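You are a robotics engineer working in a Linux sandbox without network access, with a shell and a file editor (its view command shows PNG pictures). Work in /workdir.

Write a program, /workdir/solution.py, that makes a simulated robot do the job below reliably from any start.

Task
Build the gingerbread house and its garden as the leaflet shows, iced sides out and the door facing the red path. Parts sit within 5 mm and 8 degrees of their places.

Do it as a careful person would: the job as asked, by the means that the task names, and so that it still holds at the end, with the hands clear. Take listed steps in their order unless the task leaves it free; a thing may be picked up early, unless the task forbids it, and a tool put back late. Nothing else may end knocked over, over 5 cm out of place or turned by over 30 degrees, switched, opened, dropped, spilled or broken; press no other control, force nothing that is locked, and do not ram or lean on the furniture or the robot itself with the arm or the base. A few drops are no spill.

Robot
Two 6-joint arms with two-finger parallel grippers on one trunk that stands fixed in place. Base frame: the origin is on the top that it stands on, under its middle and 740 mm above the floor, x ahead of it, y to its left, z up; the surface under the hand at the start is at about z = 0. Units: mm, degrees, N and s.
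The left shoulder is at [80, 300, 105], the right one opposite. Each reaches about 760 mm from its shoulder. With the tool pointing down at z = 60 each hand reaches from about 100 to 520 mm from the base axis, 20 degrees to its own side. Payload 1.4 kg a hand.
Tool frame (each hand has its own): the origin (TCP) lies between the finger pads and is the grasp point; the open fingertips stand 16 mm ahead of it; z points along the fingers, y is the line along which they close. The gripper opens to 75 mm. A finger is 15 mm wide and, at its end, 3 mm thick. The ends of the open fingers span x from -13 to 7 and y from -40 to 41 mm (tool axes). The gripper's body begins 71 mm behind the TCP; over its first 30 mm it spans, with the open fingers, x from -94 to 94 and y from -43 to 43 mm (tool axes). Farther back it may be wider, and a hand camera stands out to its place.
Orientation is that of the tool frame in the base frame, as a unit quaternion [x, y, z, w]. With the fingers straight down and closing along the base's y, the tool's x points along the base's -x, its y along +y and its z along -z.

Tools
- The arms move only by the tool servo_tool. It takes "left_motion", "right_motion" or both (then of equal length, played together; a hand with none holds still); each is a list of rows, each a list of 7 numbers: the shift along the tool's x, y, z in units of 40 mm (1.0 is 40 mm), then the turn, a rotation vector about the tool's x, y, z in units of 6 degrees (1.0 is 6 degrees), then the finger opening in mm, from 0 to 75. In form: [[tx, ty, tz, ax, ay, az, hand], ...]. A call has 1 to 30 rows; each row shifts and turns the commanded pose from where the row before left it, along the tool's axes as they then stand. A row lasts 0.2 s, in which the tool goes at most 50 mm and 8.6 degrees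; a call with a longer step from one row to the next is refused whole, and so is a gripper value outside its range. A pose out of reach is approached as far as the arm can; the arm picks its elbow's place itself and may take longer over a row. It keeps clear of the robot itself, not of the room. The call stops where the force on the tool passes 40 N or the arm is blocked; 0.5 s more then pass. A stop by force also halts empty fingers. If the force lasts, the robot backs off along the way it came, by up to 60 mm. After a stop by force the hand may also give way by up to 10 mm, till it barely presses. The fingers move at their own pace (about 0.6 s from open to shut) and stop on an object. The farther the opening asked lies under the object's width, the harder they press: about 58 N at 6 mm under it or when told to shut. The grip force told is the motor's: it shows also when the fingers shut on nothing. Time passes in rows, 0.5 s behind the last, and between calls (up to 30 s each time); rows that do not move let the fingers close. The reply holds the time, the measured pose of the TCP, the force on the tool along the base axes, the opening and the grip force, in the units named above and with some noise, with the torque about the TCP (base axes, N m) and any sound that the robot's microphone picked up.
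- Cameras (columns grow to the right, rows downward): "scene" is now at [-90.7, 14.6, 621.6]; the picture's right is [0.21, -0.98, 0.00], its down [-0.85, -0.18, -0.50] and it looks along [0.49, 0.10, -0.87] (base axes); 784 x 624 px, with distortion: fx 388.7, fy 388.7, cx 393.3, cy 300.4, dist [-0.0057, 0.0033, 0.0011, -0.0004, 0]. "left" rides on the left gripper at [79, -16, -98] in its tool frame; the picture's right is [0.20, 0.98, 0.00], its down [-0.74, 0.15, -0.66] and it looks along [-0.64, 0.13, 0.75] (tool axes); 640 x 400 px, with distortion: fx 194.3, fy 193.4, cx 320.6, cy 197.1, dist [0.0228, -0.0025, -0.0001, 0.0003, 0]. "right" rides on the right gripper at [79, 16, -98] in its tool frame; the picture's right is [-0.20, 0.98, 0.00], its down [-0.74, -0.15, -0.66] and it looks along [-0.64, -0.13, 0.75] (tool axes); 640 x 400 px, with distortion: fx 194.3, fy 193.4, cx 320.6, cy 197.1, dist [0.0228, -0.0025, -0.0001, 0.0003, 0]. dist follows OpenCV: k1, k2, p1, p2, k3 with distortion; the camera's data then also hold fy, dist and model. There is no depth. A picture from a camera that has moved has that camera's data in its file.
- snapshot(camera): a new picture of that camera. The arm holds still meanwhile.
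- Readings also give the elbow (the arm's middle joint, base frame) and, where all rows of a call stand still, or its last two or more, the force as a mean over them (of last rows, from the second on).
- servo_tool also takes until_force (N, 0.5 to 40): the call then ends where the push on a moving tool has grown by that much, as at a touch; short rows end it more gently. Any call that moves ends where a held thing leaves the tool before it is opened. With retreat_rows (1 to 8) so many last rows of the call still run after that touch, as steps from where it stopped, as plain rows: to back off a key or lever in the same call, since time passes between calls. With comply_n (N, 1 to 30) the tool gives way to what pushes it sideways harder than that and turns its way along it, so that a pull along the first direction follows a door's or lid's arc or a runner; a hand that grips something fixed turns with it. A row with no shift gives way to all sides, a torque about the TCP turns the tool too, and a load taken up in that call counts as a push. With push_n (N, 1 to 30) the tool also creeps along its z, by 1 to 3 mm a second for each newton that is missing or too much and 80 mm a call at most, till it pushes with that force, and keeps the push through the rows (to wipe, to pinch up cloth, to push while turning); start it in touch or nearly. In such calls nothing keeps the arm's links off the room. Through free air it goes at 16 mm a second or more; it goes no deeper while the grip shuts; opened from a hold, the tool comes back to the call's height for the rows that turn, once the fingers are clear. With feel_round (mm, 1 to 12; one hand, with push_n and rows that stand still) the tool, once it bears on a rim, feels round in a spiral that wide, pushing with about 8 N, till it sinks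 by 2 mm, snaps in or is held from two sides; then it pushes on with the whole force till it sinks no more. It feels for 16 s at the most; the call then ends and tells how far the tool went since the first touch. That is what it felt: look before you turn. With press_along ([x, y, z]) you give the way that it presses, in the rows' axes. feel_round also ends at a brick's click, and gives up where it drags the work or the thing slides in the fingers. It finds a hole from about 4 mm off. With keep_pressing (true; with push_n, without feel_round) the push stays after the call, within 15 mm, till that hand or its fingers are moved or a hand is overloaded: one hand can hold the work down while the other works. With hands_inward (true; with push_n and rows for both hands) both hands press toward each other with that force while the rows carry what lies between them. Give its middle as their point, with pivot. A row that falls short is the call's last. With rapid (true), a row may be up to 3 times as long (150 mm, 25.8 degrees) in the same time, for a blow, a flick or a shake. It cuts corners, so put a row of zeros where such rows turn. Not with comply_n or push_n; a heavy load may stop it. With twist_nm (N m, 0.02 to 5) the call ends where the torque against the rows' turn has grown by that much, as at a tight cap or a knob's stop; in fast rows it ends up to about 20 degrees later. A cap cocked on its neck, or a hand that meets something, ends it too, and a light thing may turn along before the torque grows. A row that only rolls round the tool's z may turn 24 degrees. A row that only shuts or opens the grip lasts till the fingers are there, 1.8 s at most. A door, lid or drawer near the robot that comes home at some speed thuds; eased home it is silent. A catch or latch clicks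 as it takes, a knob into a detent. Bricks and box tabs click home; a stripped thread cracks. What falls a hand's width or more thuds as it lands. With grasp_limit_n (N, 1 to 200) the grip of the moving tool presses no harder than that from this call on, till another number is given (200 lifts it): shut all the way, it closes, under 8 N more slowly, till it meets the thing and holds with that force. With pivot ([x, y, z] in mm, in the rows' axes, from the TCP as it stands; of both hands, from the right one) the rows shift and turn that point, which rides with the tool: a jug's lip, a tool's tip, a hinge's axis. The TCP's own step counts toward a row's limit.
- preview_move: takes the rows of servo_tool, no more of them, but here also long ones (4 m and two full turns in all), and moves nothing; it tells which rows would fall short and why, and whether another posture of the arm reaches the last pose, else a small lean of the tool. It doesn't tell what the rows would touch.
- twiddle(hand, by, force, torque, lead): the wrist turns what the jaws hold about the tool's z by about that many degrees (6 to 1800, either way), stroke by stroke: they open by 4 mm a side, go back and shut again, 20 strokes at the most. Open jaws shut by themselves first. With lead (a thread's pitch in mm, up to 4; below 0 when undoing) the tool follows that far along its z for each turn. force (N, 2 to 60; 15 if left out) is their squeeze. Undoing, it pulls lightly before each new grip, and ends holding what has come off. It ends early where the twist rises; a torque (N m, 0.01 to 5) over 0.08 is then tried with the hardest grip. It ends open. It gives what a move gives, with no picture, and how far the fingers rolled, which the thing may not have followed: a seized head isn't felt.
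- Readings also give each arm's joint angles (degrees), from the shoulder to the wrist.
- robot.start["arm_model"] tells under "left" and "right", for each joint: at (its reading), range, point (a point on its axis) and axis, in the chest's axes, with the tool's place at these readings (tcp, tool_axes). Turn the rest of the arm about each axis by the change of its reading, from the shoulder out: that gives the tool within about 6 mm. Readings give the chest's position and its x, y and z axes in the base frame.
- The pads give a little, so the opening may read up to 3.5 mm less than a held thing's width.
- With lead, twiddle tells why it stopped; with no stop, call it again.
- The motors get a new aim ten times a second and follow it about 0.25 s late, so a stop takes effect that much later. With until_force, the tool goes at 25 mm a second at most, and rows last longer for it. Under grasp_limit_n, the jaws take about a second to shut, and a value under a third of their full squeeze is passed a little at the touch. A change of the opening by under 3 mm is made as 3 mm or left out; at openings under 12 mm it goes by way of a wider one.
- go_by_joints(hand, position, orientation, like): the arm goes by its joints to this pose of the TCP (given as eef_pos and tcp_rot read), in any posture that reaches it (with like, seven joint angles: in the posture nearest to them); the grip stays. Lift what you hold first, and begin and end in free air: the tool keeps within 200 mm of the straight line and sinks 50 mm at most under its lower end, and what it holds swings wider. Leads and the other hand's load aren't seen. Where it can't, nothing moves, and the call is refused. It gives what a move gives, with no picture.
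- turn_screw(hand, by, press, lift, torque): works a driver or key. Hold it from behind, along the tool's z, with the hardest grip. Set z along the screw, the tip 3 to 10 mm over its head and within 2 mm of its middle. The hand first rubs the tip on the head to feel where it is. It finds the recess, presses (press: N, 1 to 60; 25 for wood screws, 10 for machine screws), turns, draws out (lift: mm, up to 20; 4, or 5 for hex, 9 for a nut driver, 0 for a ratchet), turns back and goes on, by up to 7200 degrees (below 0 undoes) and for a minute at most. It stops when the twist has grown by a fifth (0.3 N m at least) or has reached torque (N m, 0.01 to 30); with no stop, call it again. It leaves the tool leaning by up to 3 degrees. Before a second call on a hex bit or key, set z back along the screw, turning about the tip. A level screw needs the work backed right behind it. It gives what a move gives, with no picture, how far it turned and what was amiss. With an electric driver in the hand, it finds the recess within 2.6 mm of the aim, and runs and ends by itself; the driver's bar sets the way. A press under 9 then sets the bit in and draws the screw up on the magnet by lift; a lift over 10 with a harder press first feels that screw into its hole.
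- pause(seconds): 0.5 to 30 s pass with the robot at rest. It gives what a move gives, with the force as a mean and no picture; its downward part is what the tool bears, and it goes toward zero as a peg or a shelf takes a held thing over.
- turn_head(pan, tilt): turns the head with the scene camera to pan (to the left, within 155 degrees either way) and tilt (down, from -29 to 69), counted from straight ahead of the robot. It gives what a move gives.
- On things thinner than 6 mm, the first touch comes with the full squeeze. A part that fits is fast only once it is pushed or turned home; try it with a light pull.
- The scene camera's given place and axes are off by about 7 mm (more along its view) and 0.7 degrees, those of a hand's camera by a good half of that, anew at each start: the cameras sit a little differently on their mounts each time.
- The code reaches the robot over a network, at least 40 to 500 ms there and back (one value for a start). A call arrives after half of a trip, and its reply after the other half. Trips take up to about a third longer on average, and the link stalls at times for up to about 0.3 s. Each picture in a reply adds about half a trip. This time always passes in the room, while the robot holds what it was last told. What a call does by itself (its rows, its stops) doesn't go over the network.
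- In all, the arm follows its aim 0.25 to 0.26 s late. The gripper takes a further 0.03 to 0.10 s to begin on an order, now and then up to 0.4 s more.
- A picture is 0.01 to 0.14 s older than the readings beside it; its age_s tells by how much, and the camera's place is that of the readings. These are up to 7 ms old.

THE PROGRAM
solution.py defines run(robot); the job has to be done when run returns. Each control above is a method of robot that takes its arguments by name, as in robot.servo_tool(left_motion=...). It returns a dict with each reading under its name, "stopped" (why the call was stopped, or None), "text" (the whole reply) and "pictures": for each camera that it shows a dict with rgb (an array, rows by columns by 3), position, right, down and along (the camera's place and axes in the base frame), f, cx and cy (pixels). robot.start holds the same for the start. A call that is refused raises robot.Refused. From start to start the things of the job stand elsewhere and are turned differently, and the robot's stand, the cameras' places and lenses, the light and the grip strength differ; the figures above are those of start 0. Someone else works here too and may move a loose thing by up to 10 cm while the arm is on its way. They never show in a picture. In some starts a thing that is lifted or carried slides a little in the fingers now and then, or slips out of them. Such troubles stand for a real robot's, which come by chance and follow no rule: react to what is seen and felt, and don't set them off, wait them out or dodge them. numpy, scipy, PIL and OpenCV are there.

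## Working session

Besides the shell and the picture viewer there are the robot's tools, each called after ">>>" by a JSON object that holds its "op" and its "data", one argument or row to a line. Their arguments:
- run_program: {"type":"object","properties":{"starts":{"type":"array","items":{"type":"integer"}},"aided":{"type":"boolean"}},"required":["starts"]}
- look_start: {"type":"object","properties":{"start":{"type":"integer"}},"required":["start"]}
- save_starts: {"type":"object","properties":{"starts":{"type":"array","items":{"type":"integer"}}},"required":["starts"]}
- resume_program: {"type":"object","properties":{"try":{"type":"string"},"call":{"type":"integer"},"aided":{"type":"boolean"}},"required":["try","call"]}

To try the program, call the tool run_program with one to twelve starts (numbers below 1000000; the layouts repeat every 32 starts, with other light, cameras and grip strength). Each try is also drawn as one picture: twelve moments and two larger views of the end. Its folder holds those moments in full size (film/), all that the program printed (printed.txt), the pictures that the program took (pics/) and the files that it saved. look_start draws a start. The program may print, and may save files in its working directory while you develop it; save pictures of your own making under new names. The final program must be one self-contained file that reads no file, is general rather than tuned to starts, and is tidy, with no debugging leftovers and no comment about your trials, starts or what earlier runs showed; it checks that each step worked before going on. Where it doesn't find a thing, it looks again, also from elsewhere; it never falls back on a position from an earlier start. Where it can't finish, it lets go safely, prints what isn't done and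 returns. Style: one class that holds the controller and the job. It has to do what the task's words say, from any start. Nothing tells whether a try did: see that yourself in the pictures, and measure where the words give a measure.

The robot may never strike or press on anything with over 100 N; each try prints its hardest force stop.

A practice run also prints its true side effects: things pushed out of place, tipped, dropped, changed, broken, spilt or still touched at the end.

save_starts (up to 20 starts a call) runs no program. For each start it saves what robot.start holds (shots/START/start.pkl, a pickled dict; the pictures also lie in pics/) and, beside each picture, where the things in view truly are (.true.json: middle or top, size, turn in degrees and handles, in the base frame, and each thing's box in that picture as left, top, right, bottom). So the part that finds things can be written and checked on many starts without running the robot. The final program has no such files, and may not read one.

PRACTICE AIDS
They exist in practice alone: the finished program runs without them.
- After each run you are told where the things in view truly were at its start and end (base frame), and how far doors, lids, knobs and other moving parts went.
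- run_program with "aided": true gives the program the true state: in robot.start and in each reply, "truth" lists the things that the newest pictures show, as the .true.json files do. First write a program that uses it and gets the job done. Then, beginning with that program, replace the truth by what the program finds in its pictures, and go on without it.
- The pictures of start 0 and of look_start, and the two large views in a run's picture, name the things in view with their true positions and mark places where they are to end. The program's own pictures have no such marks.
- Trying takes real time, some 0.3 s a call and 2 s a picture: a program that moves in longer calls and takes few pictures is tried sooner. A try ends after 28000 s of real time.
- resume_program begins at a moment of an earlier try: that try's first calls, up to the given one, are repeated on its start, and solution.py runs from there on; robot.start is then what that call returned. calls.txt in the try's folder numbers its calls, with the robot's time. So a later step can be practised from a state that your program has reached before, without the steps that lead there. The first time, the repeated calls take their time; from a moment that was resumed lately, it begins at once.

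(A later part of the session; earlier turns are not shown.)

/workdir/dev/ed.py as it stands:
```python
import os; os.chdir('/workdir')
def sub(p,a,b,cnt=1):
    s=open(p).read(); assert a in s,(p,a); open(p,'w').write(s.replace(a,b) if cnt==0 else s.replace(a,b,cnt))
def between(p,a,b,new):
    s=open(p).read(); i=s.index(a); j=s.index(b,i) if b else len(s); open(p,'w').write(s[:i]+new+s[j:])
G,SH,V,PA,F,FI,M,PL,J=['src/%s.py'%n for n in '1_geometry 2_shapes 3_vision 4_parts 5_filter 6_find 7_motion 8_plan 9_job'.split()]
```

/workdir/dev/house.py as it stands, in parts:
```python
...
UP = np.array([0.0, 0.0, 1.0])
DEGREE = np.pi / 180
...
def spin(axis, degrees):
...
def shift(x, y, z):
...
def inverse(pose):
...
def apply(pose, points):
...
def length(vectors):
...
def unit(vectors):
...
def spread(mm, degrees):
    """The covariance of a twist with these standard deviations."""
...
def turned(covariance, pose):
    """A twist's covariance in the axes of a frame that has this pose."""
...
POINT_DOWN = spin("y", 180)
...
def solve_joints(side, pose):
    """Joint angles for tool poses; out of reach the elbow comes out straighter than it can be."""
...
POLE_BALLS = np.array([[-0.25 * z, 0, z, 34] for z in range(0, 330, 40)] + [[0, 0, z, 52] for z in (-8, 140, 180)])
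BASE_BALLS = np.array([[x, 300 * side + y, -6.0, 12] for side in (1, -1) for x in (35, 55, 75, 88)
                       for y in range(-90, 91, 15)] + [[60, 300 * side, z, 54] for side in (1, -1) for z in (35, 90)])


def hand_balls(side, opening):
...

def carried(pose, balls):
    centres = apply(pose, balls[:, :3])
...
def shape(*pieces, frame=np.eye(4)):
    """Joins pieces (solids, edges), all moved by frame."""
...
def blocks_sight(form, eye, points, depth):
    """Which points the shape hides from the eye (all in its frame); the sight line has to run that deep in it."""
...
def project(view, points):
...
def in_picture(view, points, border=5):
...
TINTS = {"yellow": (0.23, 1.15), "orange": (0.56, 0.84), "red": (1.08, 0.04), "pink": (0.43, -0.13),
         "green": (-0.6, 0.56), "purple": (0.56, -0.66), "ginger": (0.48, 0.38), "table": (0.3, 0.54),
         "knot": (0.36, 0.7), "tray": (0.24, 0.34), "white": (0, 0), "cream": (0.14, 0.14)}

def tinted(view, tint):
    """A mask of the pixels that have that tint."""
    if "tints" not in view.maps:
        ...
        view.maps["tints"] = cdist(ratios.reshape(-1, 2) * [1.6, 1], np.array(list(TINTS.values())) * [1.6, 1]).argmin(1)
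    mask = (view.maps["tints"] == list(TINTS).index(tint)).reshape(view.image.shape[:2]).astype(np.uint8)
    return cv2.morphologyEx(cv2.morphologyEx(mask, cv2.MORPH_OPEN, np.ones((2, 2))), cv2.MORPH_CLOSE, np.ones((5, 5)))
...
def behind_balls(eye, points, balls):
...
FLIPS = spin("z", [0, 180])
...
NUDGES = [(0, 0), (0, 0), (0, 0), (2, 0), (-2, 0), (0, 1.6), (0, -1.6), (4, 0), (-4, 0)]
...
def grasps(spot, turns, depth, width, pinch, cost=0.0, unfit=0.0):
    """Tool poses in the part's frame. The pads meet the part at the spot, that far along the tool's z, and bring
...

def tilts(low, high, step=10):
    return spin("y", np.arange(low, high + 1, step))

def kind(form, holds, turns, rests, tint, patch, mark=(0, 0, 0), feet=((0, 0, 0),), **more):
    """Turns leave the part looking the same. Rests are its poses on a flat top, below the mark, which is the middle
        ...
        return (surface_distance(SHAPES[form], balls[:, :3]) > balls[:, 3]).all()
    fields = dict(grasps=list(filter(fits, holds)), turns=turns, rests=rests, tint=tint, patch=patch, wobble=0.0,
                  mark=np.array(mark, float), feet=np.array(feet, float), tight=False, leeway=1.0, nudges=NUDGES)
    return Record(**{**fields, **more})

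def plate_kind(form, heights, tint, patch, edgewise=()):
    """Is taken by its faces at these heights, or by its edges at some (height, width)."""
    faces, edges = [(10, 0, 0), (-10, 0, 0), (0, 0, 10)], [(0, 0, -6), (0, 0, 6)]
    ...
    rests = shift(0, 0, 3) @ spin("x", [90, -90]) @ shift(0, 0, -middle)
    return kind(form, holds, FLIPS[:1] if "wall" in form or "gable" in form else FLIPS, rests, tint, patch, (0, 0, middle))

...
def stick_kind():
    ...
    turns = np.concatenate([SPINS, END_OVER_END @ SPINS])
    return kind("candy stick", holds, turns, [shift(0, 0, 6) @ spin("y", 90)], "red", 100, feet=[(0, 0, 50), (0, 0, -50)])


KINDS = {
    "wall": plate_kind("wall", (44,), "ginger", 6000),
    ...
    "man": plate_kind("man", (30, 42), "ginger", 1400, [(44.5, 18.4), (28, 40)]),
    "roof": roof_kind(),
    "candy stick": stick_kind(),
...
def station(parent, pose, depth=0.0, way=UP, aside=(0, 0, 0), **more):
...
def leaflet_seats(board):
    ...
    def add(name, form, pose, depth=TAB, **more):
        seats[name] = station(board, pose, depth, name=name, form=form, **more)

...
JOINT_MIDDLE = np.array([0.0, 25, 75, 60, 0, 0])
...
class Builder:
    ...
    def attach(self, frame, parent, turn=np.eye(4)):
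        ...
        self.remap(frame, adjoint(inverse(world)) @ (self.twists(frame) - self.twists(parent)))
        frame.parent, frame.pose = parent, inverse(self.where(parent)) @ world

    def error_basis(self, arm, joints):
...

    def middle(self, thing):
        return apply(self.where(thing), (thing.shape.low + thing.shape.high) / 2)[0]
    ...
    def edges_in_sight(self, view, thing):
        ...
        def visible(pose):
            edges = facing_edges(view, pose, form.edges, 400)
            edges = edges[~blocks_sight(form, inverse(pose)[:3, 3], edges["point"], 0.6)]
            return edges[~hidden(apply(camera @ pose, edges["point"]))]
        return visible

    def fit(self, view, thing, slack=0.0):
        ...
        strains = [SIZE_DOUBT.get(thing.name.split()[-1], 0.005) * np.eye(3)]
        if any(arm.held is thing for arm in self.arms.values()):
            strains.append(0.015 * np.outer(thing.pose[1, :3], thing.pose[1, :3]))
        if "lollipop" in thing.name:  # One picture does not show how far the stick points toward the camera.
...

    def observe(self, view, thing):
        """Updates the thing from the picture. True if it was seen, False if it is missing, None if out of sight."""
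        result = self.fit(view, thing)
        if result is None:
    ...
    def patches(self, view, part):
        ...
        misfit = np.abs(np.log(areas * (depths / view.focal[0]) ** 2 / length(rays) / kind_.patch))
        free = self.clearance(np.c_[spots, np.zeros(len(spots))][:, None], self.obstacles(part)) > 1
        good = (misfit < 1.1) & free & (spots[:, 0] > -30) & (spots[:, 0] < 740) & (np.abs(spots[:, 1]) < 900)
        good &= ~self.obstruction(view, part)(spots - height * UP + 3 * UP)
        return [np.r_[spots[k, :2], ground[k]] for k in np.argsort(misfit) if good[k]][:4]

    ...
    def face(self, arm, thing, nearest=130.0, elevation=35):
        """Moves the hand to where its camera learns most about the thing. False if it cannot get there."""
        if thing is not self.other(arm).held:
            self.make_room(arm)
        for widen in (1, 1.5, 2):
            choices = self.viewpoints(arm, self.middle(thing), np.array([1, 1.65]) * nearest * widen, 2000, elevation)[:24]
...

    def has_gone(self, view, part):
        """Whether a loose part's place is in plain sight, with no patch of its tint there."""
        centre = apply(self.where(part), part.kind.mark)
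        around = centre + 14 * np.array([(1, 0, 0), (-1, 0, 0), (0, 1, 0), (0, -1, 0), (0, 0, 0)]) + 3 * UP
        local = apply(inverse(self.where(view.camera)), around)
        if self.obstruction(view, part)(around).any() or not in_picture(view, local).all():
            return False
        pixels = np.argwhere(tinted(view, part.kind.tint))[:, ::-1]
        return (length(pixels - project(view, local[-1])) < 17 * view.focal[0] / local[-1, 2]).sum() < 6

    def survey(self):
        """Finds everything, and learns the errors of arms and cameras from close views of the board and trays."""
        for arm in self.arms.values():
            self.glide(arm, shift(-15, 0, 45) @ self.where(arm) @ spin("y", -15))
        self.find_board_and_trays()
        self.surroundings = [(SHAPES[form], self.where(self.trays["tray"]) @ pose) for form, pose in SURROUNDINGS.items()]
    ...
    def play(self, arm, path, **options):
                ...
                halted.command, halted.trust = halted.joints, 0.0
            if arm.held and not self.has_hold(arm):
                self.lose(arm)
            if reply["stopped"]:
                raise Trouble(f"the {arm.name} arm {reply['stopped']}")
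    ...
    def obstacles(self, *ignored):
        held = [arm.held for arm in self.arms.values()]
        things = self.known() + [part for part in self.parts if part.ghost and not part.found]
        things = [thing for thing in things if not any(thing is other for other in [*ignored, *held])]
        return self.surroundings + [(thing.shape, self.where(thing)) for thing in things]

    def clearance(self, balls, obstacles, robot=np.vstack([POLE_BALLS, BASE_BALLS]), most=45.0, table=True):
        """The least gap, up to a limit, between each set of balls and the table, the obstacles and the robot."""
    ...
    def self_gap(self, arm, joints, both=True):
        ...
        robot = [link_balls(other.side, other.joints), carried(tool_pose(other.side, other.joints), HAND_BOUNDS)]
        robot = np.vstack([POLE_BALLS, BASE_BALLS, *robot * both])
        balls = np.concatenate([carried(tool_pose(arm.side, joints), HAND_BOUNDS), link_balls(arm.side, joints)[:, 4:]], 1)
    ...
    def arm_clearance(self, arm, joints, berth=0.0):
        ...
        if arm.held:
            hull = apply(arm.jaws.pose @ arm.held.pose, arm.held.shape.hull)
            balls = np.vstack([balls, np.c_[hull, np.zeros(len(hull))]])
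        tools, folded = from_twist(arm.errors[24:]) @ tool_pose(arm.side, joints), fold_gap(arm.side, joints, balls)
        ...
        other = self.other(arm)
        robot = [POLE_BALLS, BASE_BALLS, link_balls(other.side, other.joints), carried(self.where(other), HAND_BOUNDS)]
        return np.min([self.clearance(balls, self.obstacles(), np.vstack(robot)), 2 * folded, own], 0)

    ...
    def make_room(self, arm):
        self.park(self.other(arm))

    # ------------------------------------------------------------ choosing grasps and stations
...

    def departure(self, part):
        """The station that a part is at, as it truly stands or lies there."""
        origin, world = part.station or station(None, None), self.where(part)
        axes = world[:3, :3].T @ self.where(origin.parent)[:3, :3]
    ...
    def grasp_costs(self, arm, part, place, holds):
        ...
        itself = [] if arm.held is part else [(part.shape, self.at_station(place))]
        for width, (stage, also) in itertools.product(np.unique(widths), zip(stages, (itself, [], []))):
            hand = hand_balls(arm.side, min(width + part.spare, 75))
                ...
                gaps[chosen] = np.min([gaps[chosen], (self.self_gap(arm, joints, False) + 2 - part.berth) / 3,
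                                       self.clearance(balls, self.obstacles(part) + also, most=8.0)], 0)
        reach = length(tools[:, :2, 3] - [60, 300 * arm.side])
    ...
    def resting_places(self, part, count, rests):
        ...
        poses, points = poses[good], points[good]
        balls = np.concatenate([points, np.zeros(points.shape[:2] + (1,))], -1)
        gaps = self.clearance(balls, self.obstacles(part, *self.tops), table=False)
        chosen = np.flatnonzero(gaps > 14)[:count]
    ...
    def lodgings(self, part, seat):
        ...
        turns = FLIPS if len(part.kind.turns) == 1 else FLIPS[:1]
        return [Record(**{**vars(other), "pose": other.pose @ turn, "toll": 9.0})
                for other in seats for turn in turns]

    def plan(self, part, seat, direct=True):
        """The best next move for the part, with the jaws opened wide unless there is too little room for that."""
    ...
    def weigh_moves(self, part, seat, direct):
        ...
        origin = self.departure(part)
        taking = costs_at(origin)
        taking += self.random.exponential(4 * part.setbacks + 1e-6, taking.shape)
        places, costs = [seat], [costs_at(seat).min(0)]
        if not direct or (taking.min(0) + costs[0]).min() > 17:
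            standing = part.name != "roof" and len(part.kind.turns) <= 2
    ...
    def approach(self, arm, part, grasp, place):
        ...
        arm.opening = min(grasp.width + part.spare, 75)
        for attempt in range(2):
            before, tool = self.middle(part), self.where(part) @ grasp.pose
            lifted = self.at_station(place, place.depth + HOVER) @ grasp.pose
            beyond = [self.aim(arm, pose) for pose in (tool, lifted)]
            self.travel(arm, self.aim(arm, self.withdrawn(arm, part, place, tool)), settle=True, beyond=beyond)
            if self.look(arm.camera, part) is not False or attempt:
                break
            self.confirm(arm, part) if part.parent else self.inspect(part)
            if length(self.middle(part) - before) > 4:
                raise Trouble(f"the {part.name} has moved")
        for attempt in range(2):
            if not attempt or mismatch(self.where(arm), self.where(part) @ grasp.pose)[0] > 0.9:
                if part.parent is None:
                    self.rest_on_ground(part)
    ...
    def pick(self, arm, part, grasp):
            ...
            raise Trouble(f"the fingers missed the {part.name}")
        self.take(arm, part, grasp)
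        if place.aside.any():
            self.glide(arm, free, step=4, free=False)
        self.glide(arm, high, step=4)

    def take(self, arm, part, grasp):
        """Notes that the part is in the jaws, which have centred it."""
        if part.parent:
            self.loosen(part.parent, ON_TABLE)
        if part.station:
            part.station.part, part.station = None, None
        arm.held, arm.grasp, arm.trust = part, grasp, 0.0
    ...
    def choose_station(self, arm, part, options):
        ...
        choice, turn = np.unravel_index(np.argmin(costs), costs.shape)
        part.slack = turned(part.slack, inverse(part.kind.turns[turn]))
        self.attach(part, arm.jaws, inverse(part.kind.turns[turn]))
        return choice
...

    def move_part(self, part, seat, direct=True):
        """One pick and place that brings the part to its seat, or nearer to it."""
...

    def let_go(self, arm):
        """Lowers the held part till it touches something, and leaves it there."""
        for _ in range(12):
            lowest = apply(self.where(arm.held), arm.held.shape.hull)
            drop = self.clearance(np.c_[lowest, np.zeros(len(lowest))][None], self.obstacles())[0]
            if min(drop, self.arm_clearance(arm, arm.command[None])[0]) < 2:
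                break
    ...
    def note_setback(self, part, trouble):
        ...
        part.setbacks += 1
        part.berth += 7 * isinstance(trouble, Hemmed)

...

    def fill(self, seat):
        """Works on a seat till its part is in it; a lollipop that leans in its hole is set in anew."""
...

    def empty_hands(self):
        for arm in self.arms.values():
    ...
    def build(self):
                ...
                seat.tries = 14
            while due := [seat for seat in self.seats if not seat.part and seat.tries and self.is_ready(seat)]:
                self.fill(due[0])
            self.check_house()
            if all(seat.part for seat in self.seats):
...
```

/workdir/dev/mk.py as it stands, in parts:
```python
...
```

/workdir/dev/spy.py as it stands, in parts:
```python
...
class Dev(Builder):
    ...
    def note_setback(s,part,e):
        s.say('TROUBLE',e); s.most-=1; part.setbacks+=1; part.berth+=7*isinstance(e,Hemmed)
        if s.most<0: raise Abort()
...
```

```bash
cd /workdir/dev; cat > e1.py <<'E'
from ed import *
# ---- stick
sub(F,'''            edges = edges[~blocks_sight(form, inverse(pose)[:3, 3], edges["point"], 0.6)]
''','''            edges = edges[~blocks_sight(form, inverse(pose)[:3, 3], edges["point"], 0.6)]
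            if thing.name == "candy stick":  # Its stripes blur when it is seen end on.
                edges = edges[np.abs(unit(inverse(pose)[:3, 3] - edges["point"])[:, 2]) < 0.94]
''')
sub(F,'''    def observe(self, view, thing):
        """Updates the thing from the picture. True if it was seen, False if it is missing, None if out of sight."""
''','''    def find_ends(self, view, stick):
        """Slides the candy stick along itself in the filter to where its ends fit; its sides do not tell that."""
        pose, best, slide = stick.pose, 0.0, 0.0
        for offset in range(-80, 81, 8):
            stick.pose = pose @ shift(0, 0, offset)
            result = self.fit(view, stick, spread((0.5, 0.5, 3), 0.5))
            if result and result.quality > SEEN_WELL and result.evidence + 5 * (offset == 0) > best:
                best, slide = result.evidence + 5 * (offset == 0), offset + result.twist[2]
        stick.pose = pose @ shift(0, 0, slide * (abs(slide) > 2))
        self.loosen(stick, spread((0, 0, min(abs(slide), 3)), 0))

    def observe(self, view, thing):
        """Updates the thing from the picture. True if it was seen, False if it is missing, None if out of sight."""
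        if thing.name == "candy stick":
            self.find_ends(view, thing)
''')
sub(V,'''def tinted(view, tint):
    """A mask of the pixels that have that tint."""''','''def tinted(view, tint):
    """A mask of the pixels that have that tint, or one of those that it names."""''')
sub(V,'''    mask = (view.maps["tints"] == list(TINTS).index(tint)).reshape(view.image.shape[:2]).astype(np.uint8)''',
'''    mask = np.array([name in tint for name in TINTS], np.uint8)[view.maps["tints"]].reshape(view.image.shape[:2])''')
sub(PA,'''spin("y", 90)], "red", 100,''','''spin("y", 90)], "red or pink", 100,''')
sub(FI,"if good[k]][:4]","if good[k]][:6]")
# ---- gone
between(FI,'    def has_gone(','    def survey(','''    def has_gone(self, view, part):
        """Whether a loose part's place is in plain sight, with neither its tint nor its outline there."""
        centre, camera = apply(self.where(part), part.kind.mark), self.where(view.camera)
        around = centre + 14 * np.array([(1, 0, 0), (-1, 0, 0), (0, 1, 0), (0, -1, 0), (0, 0, 0)]) + 3 * UP
        local = apply(inverse(camera), around)
        arms = np.vstack([self.arm_balls(arm) for arm in self.arms.values()]) + [0, 0, 0, 15]
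        if (self.obstruction(view, part)(around) | behind_balls(camera[:3, 3], around, arms) | ~in_picture(view, local)).any():
            return False
        pixels = np.argwhere(tinted(view, part.kind.tint))[:, ::-1]
        if (length(pixels - project(view, local[-1])) < 17 * view.focal[0] / local[-1, 2]).sum() > 5:
            return False
        result = self.fit(view, part, ASTRAY / 9)
        return bool(result and result.quality < SEEN_WELL)

''')
# ---- rims
sub(PA,'''def tilts(low''','''def rim_grasps(x, z, width, angle=0):
    """Grasps on two edges of a plate that lies flat, with the fingertips just clear of the ground. The jaws close at
    that angle to its x axis."""
    turns = spin("y", angle) @ spin("x", [90, -90]) @ spin("z", 90)
    return [grasp for tilt, depth in ((0, 13.8), (14, 15.4), (-14, 15.4), (26, 17.2), (-26, 17.2))
            for grasp in grasps((x, 0, z), turns @ spin("y", tilt), depth, width, [(0, 0, 0)], abs(tilt) / 4)]


def tilts(low''')
sub(PA,"feet=((0, 0, 0),), **more):","feet=((0, 0, 0),), rims=(), **more):")
sub(PA,'''    fields = dict(grasps=list(filter(fits, holds)), turns=turns, rests=rests, tint=tint, patch=patch, wobble=0.0,
                  mark=np.array(mark, float), feet=np.array(feet, float), tight=False, leeway=1.0, nudges=NUDGES)''',
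'''    fields = dict(grasps=list(filter(fits, holds)), rims=list(filter(fits, rims)), turns=turns, rests=rests, tint=tint,
                  patch=patch, mark=np.array(mark, float), feet=np.array(feet, float), wobble=0.0, tight=False, leeway=1.0,
                  nudges=NUDGES)''')
sub(PA,'''def plate_kind(form, heights, tint, patch, edgewise=()):
    """Is taken by its faces at these heights, or by its edges at some (height, width)."""''','''def plate_kind(form, heights, tint, patch, rims, edgewise=()):
    """Is taken by its faces at these heights, or by its edges at some (height, width); when fallen, by the rims."""''')
sub(PA,'''    return kind(form, holds, FLIPS[:1] if "wall" in form or "gable" in form else FLIPS, rests, tint, patch, (0, 0, middle))''',
'''    return kind(form, holds, FLIPS[:1] if "wall" in form or "gable" in form else FLIPS, rests, tint, patch, (0, 0, middle),
                rims=[grasp for rim in rims for grasp in rim_grasps(*rim)])''')
between(PA,'KINDS = {','    "roof": roof_kind','''GABLE_RIMS = [(0, -10, 70), (40, 88.5, 16.6, 45), (-40, 88.5, 16.6, -45)]
KINDS = {
    "wall": plate_kind("wall", (44,), "ginger", 6000, [(44, 29.5, 59, 90), (-44, 29.5, 59, 90), (0, -10, 60)]),
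    "back gable": plate_kind("back gable", (90, 76, 62), "ginger", 9000, GABLE_RIMS),
    "front gable": plate_kind("front gable", (90, 76, 62), "ginger", 8000, GABLE_RIMS),
    "lower tree": plate_kind("lower tree", (32, 44), "green", 2000, [(0, 2.5, 56), (0, -10, 24)]),
    "upper tree": plate_kind("upper tree", (69,), "green", 2000, [(0, 3, 56), (0, 43.5, 33)]),
    "fence": plate_kind("fence", (19,), "ginger", 1400, [(0, 6, 48), (0, -10, 34)], [(17, 48)]),
    "man": plate_kind("man", (30, 42), "ginger", 1400, [(0, 2.5, 32), (0, -10, 20), (0, 28, 40)], [(44.5, 18.4), (28, 40)]),
''')
# ---- filter / motion
sub(F,'''        frame.parent, frame.pose = parent, inverse(self.where(parent)) @ world
''','''        frame.parent, frame.pose, frame.slack = parent, inverse(self.where(parent)) @ world, turned(frame.slack, turn)
''')
sub(J,'''        part.slack = turned(part.slack, inverse(part.kind.turns[turn]))
''','')
sub(F,'''    def middle(self, thing):''','''    def is_held(self, thing):
        return any(arm.held is thing for arm in self.arms.values())

    def middle(self, thing):''')
sub(F,'''        if any(arm.held is thing for arm in self.arms.values()):
            strains''','''        if self.is_held(thing):
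            strains''')
sub(M,'''            if arm.held and not self.has_hold(arm):
                self.lose(arm)
''','''            for holder in self.arms.values():
                if holder.held and not self.has_hold(holder):
                    self.lose(holder)
''')
sub(M,'''        held = [arm.held for arm in self.arms.values()]
''','')
sub(M,"for other in [*ignored, *held])]","for other in ignored)]")
sub(M,"self.clearance(balls, self.obstacles(), np.vstack(robot))","self.clearance(balls, self.obstacles(arm.held), np.vstack(robot))")
sub(M,'''        self.park(self.other(arm))
''','''        if not self.other(arm).held:
            self.park(self.other(arm))
''')
sub(FI,'''        if thing is not self.other(arm).held:
            self.make_room(arm)
''','''        self.make_room(arm)
''')
sub(G,'''def carried(pose, balls):''','''def specks(points):
    """The points as balls of no size."""
    return np.concatenate([points, np.zeros(points.shape[:-1] + (1,))], -1)


def carried(pose, balls):''')
sub(M,'''            hull = apply(arm.jaws.pose @ arm.held.pose, arm.held.shape.hull)
            balls = np.vstack([balls, np.c_[hull, np.zeros(len(hull))]])''','''            balls = np.vstack([balls, specks(apply(arm.jaws.pose @ arm.held.pose, arm.held.shape.hull))])''')
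sub(M,'''robot=np.vstack([POLE_BALLS, BASE_BALLS]), most''','''robot=TRUNK_BALLS, most''')
sub(M,"np.vstack([POLE_BALLS, BASE_BALLS, *robot * both])","np.vstack([TRUNK_BALLS, *robot * both])")
sub(M,"robot = [POLE_BALLS, BASE_BALLS, link_balls","robot = [TRUNK_BALLS, link_balls")
sub(G,'''for z in (35, 90)])
''','''for z in (35, 90)])
TRUNK_BALLS = np.vstack([POLE_BALLS, BASE_BALLS])
''')
sub(FI,"np.c_[spots, np.zeros(len(spots))][:, None]","specks(spots)[:, None]")
# ---- plan
sub(PL,'''        balls = np.concatenate([points, np.zeros(points.shape[:2] + (1,))], -1)
        gaps = self.clearance(balls,''','''        gaps = self.clearance(specks(points),''')
sub(PL,'''    def departure(self, part):
        """The station that a part is at, as it truly stands or lies there."""
''','''    def is_clear(self, part, place):
        """Whether no other loose part lies where this one is to stand."""
        loose = [(other.shape, self.where(other)) for other in self.loose_parts() if other.found and other is not part]
        return self.clearance(specks(apply(self.at_station(place), part.shape.hull))[None], loose, table=False)[0] > 1

    def departure(self, part):
        """The station that a part is at, as it truly stands or lies there, or is held out by the other hand."""
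        if self.is_held(part):
            return station(part, np.eye(4), 1.0)
''')
sub(PL,'''        for width, (stage, also) in''','''        giving = self.other(arm).held is part and place.parent is part
        robot = np.vstack([TRUNK_BALLS, self.arm_balls(self.other(arm))]) if giving else TRUNK_BALLS
        for width, (stage, also) in''')
sub(PL,"self.obstacles(part) + also, most=8.0)","self.obstacles(part) + also, robot, most=8.0)")
sub(PL,'''        return [Record(**{**vars(other), "pose": other.pose @ turn, "toll": 9.0})
                for other in seats for turn in turns]''','''        return [Record(**{**vars(other), "pose": other.pose @ turn, "toll": 9.0})
                for other in seats if self.is_clear(part, other) for turn in turns]''')
sub(PL,'''        taking = costs_at(origin)
        taking += self.random.exponential(4 * part.setbacks + 1e-6, taking.shape)
        places, costs = [seat], [costs_at(seat).min(0)]
''','''        taking = self.varied(part, costs_at(origin)) + np.repeat([np.inf if arm.held else 0 for arm in arms], len(holds))
        places, costs = [seat], [costs_at(seat).min(0) + (0 if self.is_clear(part, seat) else np.inf)]
''')
sub(PL,'''    def plan(self, part''','''    def varied(self, part, costs):
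        """Costs with more chance in them the more often the part has given trouble."""
        return costs + self.random.exponential(4 * part.setbacks + 1e-6, costs.shape)

    def choose_rim(self, part):
        """The arm and grasp that lift a fallen plate best."""
        arms, rims, place = list(self.arms.values()), part.kind.rims, self.departure(part)
        for part.spare in (ROOMY, SNUG):
            costs = self.varied(part, np.array([self.grasp_costs(arm, part, place, rims)[0] for arm in arms]))
            if np.isfinite(costs).any():
                arm, grasp = np.unravel_index(np.argmin(costs), costs.shape)
                return arms[arm], rims[grasp]
        raise Trouble(f"no way to lift the {part.name}")

    def choose_meeting(self, arm, part):
        """Joint readings at which the other hand can best take the plate from this one."""
        taker, holds, now, costs = self.other(arm), part.kind.grasps, arm.joints, []
        poses = shift(*self.random.uniform((230, -130, 180), (430, 130, 320), (9000, 3)).T)
        poses[:, :3, :3] = Rotation.from_quat(self.random.normal(size=(len(poses), 4))).as_matrix()
        takes = poses @ shift(0, 0, 50) @ FLIPS[:, None] @ POINT_DOWN
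        good = (poses[:, 2, 2] > 0.5) & (self.room(arm, self.tool_for(arm, poses)) > 14) & (self.room(taker, takes).max(0) > 14)
        joints = solve_joints(arm.side, self.tool_for(arm, poses[good])) - self.joint_error(arm, JOINT_MIDDLE)
        joints = joints[self.arm_clearance(arm, joints) > 30][:16] if len(joints) else joints
        for arm.joints in joints:
            costs.append(-np.exp(-self.grasp_costs(taker, part, self.departure(part), holds) / 3).sum())
        arm.joints = now
        if not any(costs):
            raise Trouble(f"no way to hand the {part.name} over")
        return joints[np.argmin(costs)]

    def plan(self, part''')
# ---- job
between(J,'        for attempt in range(2):\n            before, tool','        for attempt in range(2):\n            if not attempt or','''        for attempt in range(2):
            before, tool = self.middle(part), self.where(part) @ grasp.pose
            lifted = self.at_station(place, place.depth + HOVER) @ grasp.pose
            beyond = [self.aim(arm, pose) for pose in (tool, lifted)]
            self.travel(arm, self.aim(arm, self.withdrawn(arm, part, place, tool)), settle=True, beyond=beyond)
            missing = self.look(arm.camera, part) is False and not attempt and not self.is_held(part)
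            if missing:
                self.confirm(arm, part) if part.parent else self.inspect(part)
            if length(self.middle(part) - before) > (4 if missing else 12):
                raise Trouble(f"the {part.name} has moved")
            if not missing:
                break
''')
sub(J,'''        self.take(arm, part, grasp)
''','''        self.take(arm, part, grasp)
        giver = self.other(arm)
        if giver.held is part:
            giver.held, giver.trust = None, 0.0
            self.grip(giver, min(giver.grasp.width + ROOMY, 75))
            self.glide(giver, self.arm_pose(giver, giver.command) @ shift(0, 0, -40))
''')
sub(J,'''        if part.parent:
            self.loosen(part.parent, ON_TABLE)
        if part.station:
''','''        if part.station and part.parent:
            self.loosen(part.parent, ON_TABLE)
        if part.station:
''')
between(J,'    def move_part(','    def let_go(','''    def lift(self, arm, part, grasp):
        """Picks the part, and looks how it sits in the jaws."""
        try:
            self.pick(arm, part, grasp)
        except Trouble as trouble:
            if not arm.held:
                raise
            self.note_setback(part, trouble)
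        self.watch(arm)

    def hand_over(self, part, seat, direct):
        """Lifts a fallen plate by its edges and lets the other hand take it by its faces; returns that hand's plan."""
        giver, grasp = self.choose_rim(part)
        self.lift(giver, part, grasp)
        for _ in range(4):
            try:
                self.make_room(giver)
                self.travel(giver, self.choose_meeting(giver, part), settle=True)
                self.watch(giver)
                plan = self.plan(part, seat, direct)
                self.lift(plan.arm, part, plan.grasp)
                return plan
            except Trouble as trouble:
                if not giver.held:
                    raise
                self.note_setback(part, trouble)
        self.put_down(giver, part, [])
        raise Trouble(f"cannot hand the {part.name} over")

    def move_part(self, part, seat, direct=True):
        """One pick and place that brings the part to its seat, or nearer to it."""
        if part.parent is None:
            self.inspect(part)
            if direct and self.sits_well(part, seat):
                return self.lodge(part, seat)
        origin = part.station or station(None, self.where(part))
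        if part.kind.rims and abs(self.where(part)[2, 1]) > 0.75:
            plan = self.hand_over(part, seat, direct)
        else:
            plan = self.plan(part, seat, direct)
            self.lift(plan.arm, part, plan.grasp)
        self.put_down(plan.arm, part, plan.options + [(origin, 200)])

''')
sub(J,'''            lowest = apply(self.where(arm.held), arm.held.shape.hull)
            drop = self.clearance(np.c_[lowest, np.zeros(len(lowest))][None], self.obstacles())[0]
''','''            hull = specks(apply(self.where(arm.held), arm.held.shape.hull))
            drop = self.clearance(hull[None], self.obstacles(arm.held))[0]
''')
sub(J,"part.berth += 7 *","part.berth += 10 *")
between(J,'    def fill(','    def empty_hands(','''    def work_on(self, seat):
        """One try at getting the seat's part nearer to it."""
        seat.tries -= 1
        self.review()
        part, goal, direct = self.next_move(seat)
        try:
            for other in seat.needs if part.setbacks else ():
                if not self.is_covered(other.part):
                    self.confirm(self.nearer_arm(self.middle(other.part)), other.part)
            if part.found:
                self.move_part(part, goal, direct)
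            else:
                self.search([part])
        except Trouble as trouble:
            self.note_setback(part, trouble)
            self.empty_hands()
            if part.setbacks > 8:
                seat.tries = 0

    def straighten_lollipops(self):
        """Once both lollipops are in, looks at them from more sides, and sets in anew one that leans in its hole."""
        seats = [seat for seat in self.seats if "lollipop" in seat.form]
        while all(seat.part for seat in seats):
            for seat in seats:
                self.loosen(seat.part, seat.part.slack / 2)
            for seat in seats:
                arm = self.nearer_arm(self.middle(seat.part))
                for _ in range(3):
                    if np.diag(self.doubt(seat.part, self.board))[3:5].max() > DEGREE ** 2 and self.face(arm, seat.part):
                        self.look(arm.camera, self.board, *(other.part for other in seats))
            leaning = [seat for seat in seats if seat.retouches and self.lean(seat.part, seat) > 4]
            if not leaning:
                break
            leaning[0].retouches -= 1
            self.work_on(leaning[0])

''')
sub(J,'''                self.fill(due[0])
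''','''                self.work_on(due[0])
                if "lollipop" in due[0].form:
                    self.straighten_lollipops()
''')
sub(J,"not seat.part and seat.tries and self","not seat.part and seat.tries > 0 and self")
sub(PA,"station(board, pose, depth, name=name, form=form, **more)","station(board, pose, depth, name=name, form=form, tries=0, retouches=2, **more)")
E
python e1.py && python mk.py; sed -i 's/part.berth+=7/part.berth+=10/' spy.py; cat t7.py; python -c "
from house import *
for n,k in KINDS.items(): print(n,len(k.grasps),len(k.rims),sorted({(g.width,g.cost) for g in k.rims}))"
```

```text
import mk; mk.build()
from viz import *
import json,sys,traceback,os,re
L=pickle.load(open('layouts.pkl','rb'))
class Fake:
    def __init__(s,st): s.start=st; s.rows=0; s.calls=0
class Sim(Builder):
    def play(s,arm,path,**k):
        P=tool_pose(arm.side,np.vstack([arm.command,path])); S=inverse(P[:-1])@P[1:]
        assert length(S[:,:3,3]).max()<50 and Rotation.from_matrix(S[:,:3,:3]).magnitude().max()<8.6*DEGREE,(length(S[:,:3,3]).max(),Rotation.from_matrix(S[:,:3,:3]).magnitude().max()/DEGREE)
        arm.parked=False; arm.command=arm.joints=path[-1]; s.robot.rows+=len(path); s.robot.calls+=1
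        arm.width=arm.opening if arm.opening>4 else s.gw; arm.squeeze=15
    def permitted(s,arm,path): return s.self_gap(arm,path).min()>-3
    def dismiss(s,a): a.witness=False
    def face(s,*a,**k): return False
    def route(s,arm,goal,berth):
        s.dbg=(arm.command.round(),goal.round(),s.arm_clearance(arm,np.array([arm.command,goal])),arm.held and arm.held.name); r=super().route(arm,goal,berth); s.dbg=''; return r
    def look(s,*a): return True
    def inspect(s,p): pass
    def review(s): pass
    def watch(s,*a): return [True]
    def note_setback(s,part,e): part.setbacks+=1; part.berth+=7*isinstance(e,Hemmed); s.line+='\n  !%s %s\n'%(e,getattr(s,'dbg','')); s.dbg=''; s.nerr+=1
    def plan(s,part,seat,direct=True):
        t=time.time(); r=super().plan(part,seat,direct); s.gw=r.grasp.width; s.info=(r.arm.name[0] if r.spare>10 else r.arm.name[0].upper(),r.cost,time.time()-t); return r
    def take(s,arm,part,g):
        s.t0=np.degrees(np.arccos(-s.where(arm)[2,2]*.99999)); super().take(arm,part,g)
    def release(s,arm,part,place):
        s.line+='%s:%s%.0f(%.0f>%.0f)%s '%(part.name.replace(' ','')[:7],*s.info[:2],s.t0,np.degrees(np.arccos(-s.where(arm)[2,2]*.99999)),'' if any(place is x for x in s.seats) else '~'+getattr(place,'name','T')[:7]); s.pt+=s.info[2]
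        super().release(arm,part,place)
def make(s):
    st=pickle.load(open(f'../shots/{s}/start.pkl','rb')); b=Sim(Fake(st)); T=L[s]; b.line=''; b.pt=0; b.nerr=0
    def flat(W,z): return shift(W[0,3],W[1,3],z)@spin('z',to_twist(W)[5]/DEGREE)
    for t,(n,W,f) in zip(b.tops,T): b.reset(t,None,flat(W,18 if n=='board' else 16),ON_TABLE); t.found=True
    for p in b.parts: p.found=p.parent is not None
    b.surroundings=[(SHAPES[form],b.where(b.trays['tray'])@pose) for form,pose in SURROUNDINGS.items()]
    for (n,W,f),p in zip(T[-5:],b.parts[-5:]):
        if not f: W=b.resting_places(p,1,p.kind.rests)[0].pose
        for _ in range(30):
            H=apply(W,p.shape.hull); G=b.ground(H)
            if 'roof' in n or G.min()==G.max(): break
            W=shift(*unit((H[G==G.min()].mean(0)-H[G==G.max()].mean(0))*[1,1,0]))@W
        H=apply(W,p.shape.hull); W=shift(0,0,-(H[:,2]-b.ground(H)).min())@W
        b.reset(p,None,W,ON_TABLE); p.found=True
    for a in b.arms.values(): b.glide(a,shift(-15,0,45)@b.where(a)@spin('y',-15))
    return b
if __name__=='__main__':
  for s in map(int,sys.argv[1:]):
    b=make(s); t0=time.time()
    for seat in b.seats:
        seat.tries=14
        try: b.fill(seat)
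        except Trouble as e:
            b.line+='\n  !!%s: %s %s\n'%(seat.name,e,getattr(b,'dbg',''))
            p=[p for p in b.parts if p.name==seat.form and not b.is_placed(p)][0]
            for a in b.arms.values(): p=a.held or p; a.held=None; a.command=a.joints=PARK*[a.side,1,1,1,1,1]
            b.reset(p,b.board,seat.pose,IN_SLOT); seat.part=p; p.station=seat
    if os.environ.get('Q'): b.line=' '.join(w for w in re.sub(r'\(array.*','',b.line).replace('\n','').split(' ') if not re.match(r'\w+:[lrLR](\d|1\d|2[0-4])\([^~]*$',w)); b.line=re.sub(r'(![^!:]*?)(\s*\1)+',r'\1 xN',re.sub(' +',' ',b.line)); b.line=re.sub(r'\(\d+>\d+\)','',b.line); print(s,b.line,[x.name for x in b.seats if not x.part],'%.0fs'%(time.time()-t0),flush=True); continue
    print(s,b.line,'\n  rows',b.robot.rows,'calls',b.robot.calls,'time %.0f plan %.0f'%(time.time()-t0,b.pt),flush=True)
wall 50 54 [(59, 0.0), (59, 3.5), (59, 6.5), (60, 0.0), (60, 3.5), (60, 6.5)]
back gable 150 50 [(16.6, 0.0), (16.6, 3.5), (16.6, 6.5), (70, 0.0), (70, 3.5), (70, 6.5)]
front gable 150 50 [(16.6, 0.0), (16.6, 3.5), (16.6, 6.5), (70, 0.0), (70, 3.5), (70, 6.5)]
lower tree 100 38 [(24, 0.0), (24, 3.5), (24, 6.5), (56, 0.0), (56, 3.5), (56, 6.5)]
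upper tree 50 38 [(33, 0.0), (33, 3.5), (33, 6.5), (56, 0.0), (56, 3.5), (56, 6.5)]
fence 100 38 [(34, 0.0), (34, 3.5), (34, 6.5), (48, 0.0), (48, 3.5), (48, 6.5)]
man 184 58 [(20, 0.0), (20, 3.5), (20, 6.5), (32, 0.0), (32, 3.5), (32, 6.5), (40, 0.0), (40, 3.5), (40, 6.5)]
roof 120 0 []
candy stick 38 0 []
orange lollipop 282 0 []
red lollipop 282 0 []
green gumdrop 114 0 []
purple gumdrop 114 0 []
yellow gumdrop 114 0 []
```

```bash
cd /workdir; ls; wc -c src/*.py
```

```text
dev
logs
pics
runs
shots
solution.py
src
src_019
src_025
src_ctx9_backup
start0
 10357 src/1_geometry.py
 15774 src/2_shapes.py
 12938 src/3_vision.py
  9554 src/4_parts.py
 15639 src/5_filter.py
 13718 src/6_find.py
 12478 src/7_motion.py
 10808 src/8_plan.py
 23051 src/9_job.py
124317 total
```

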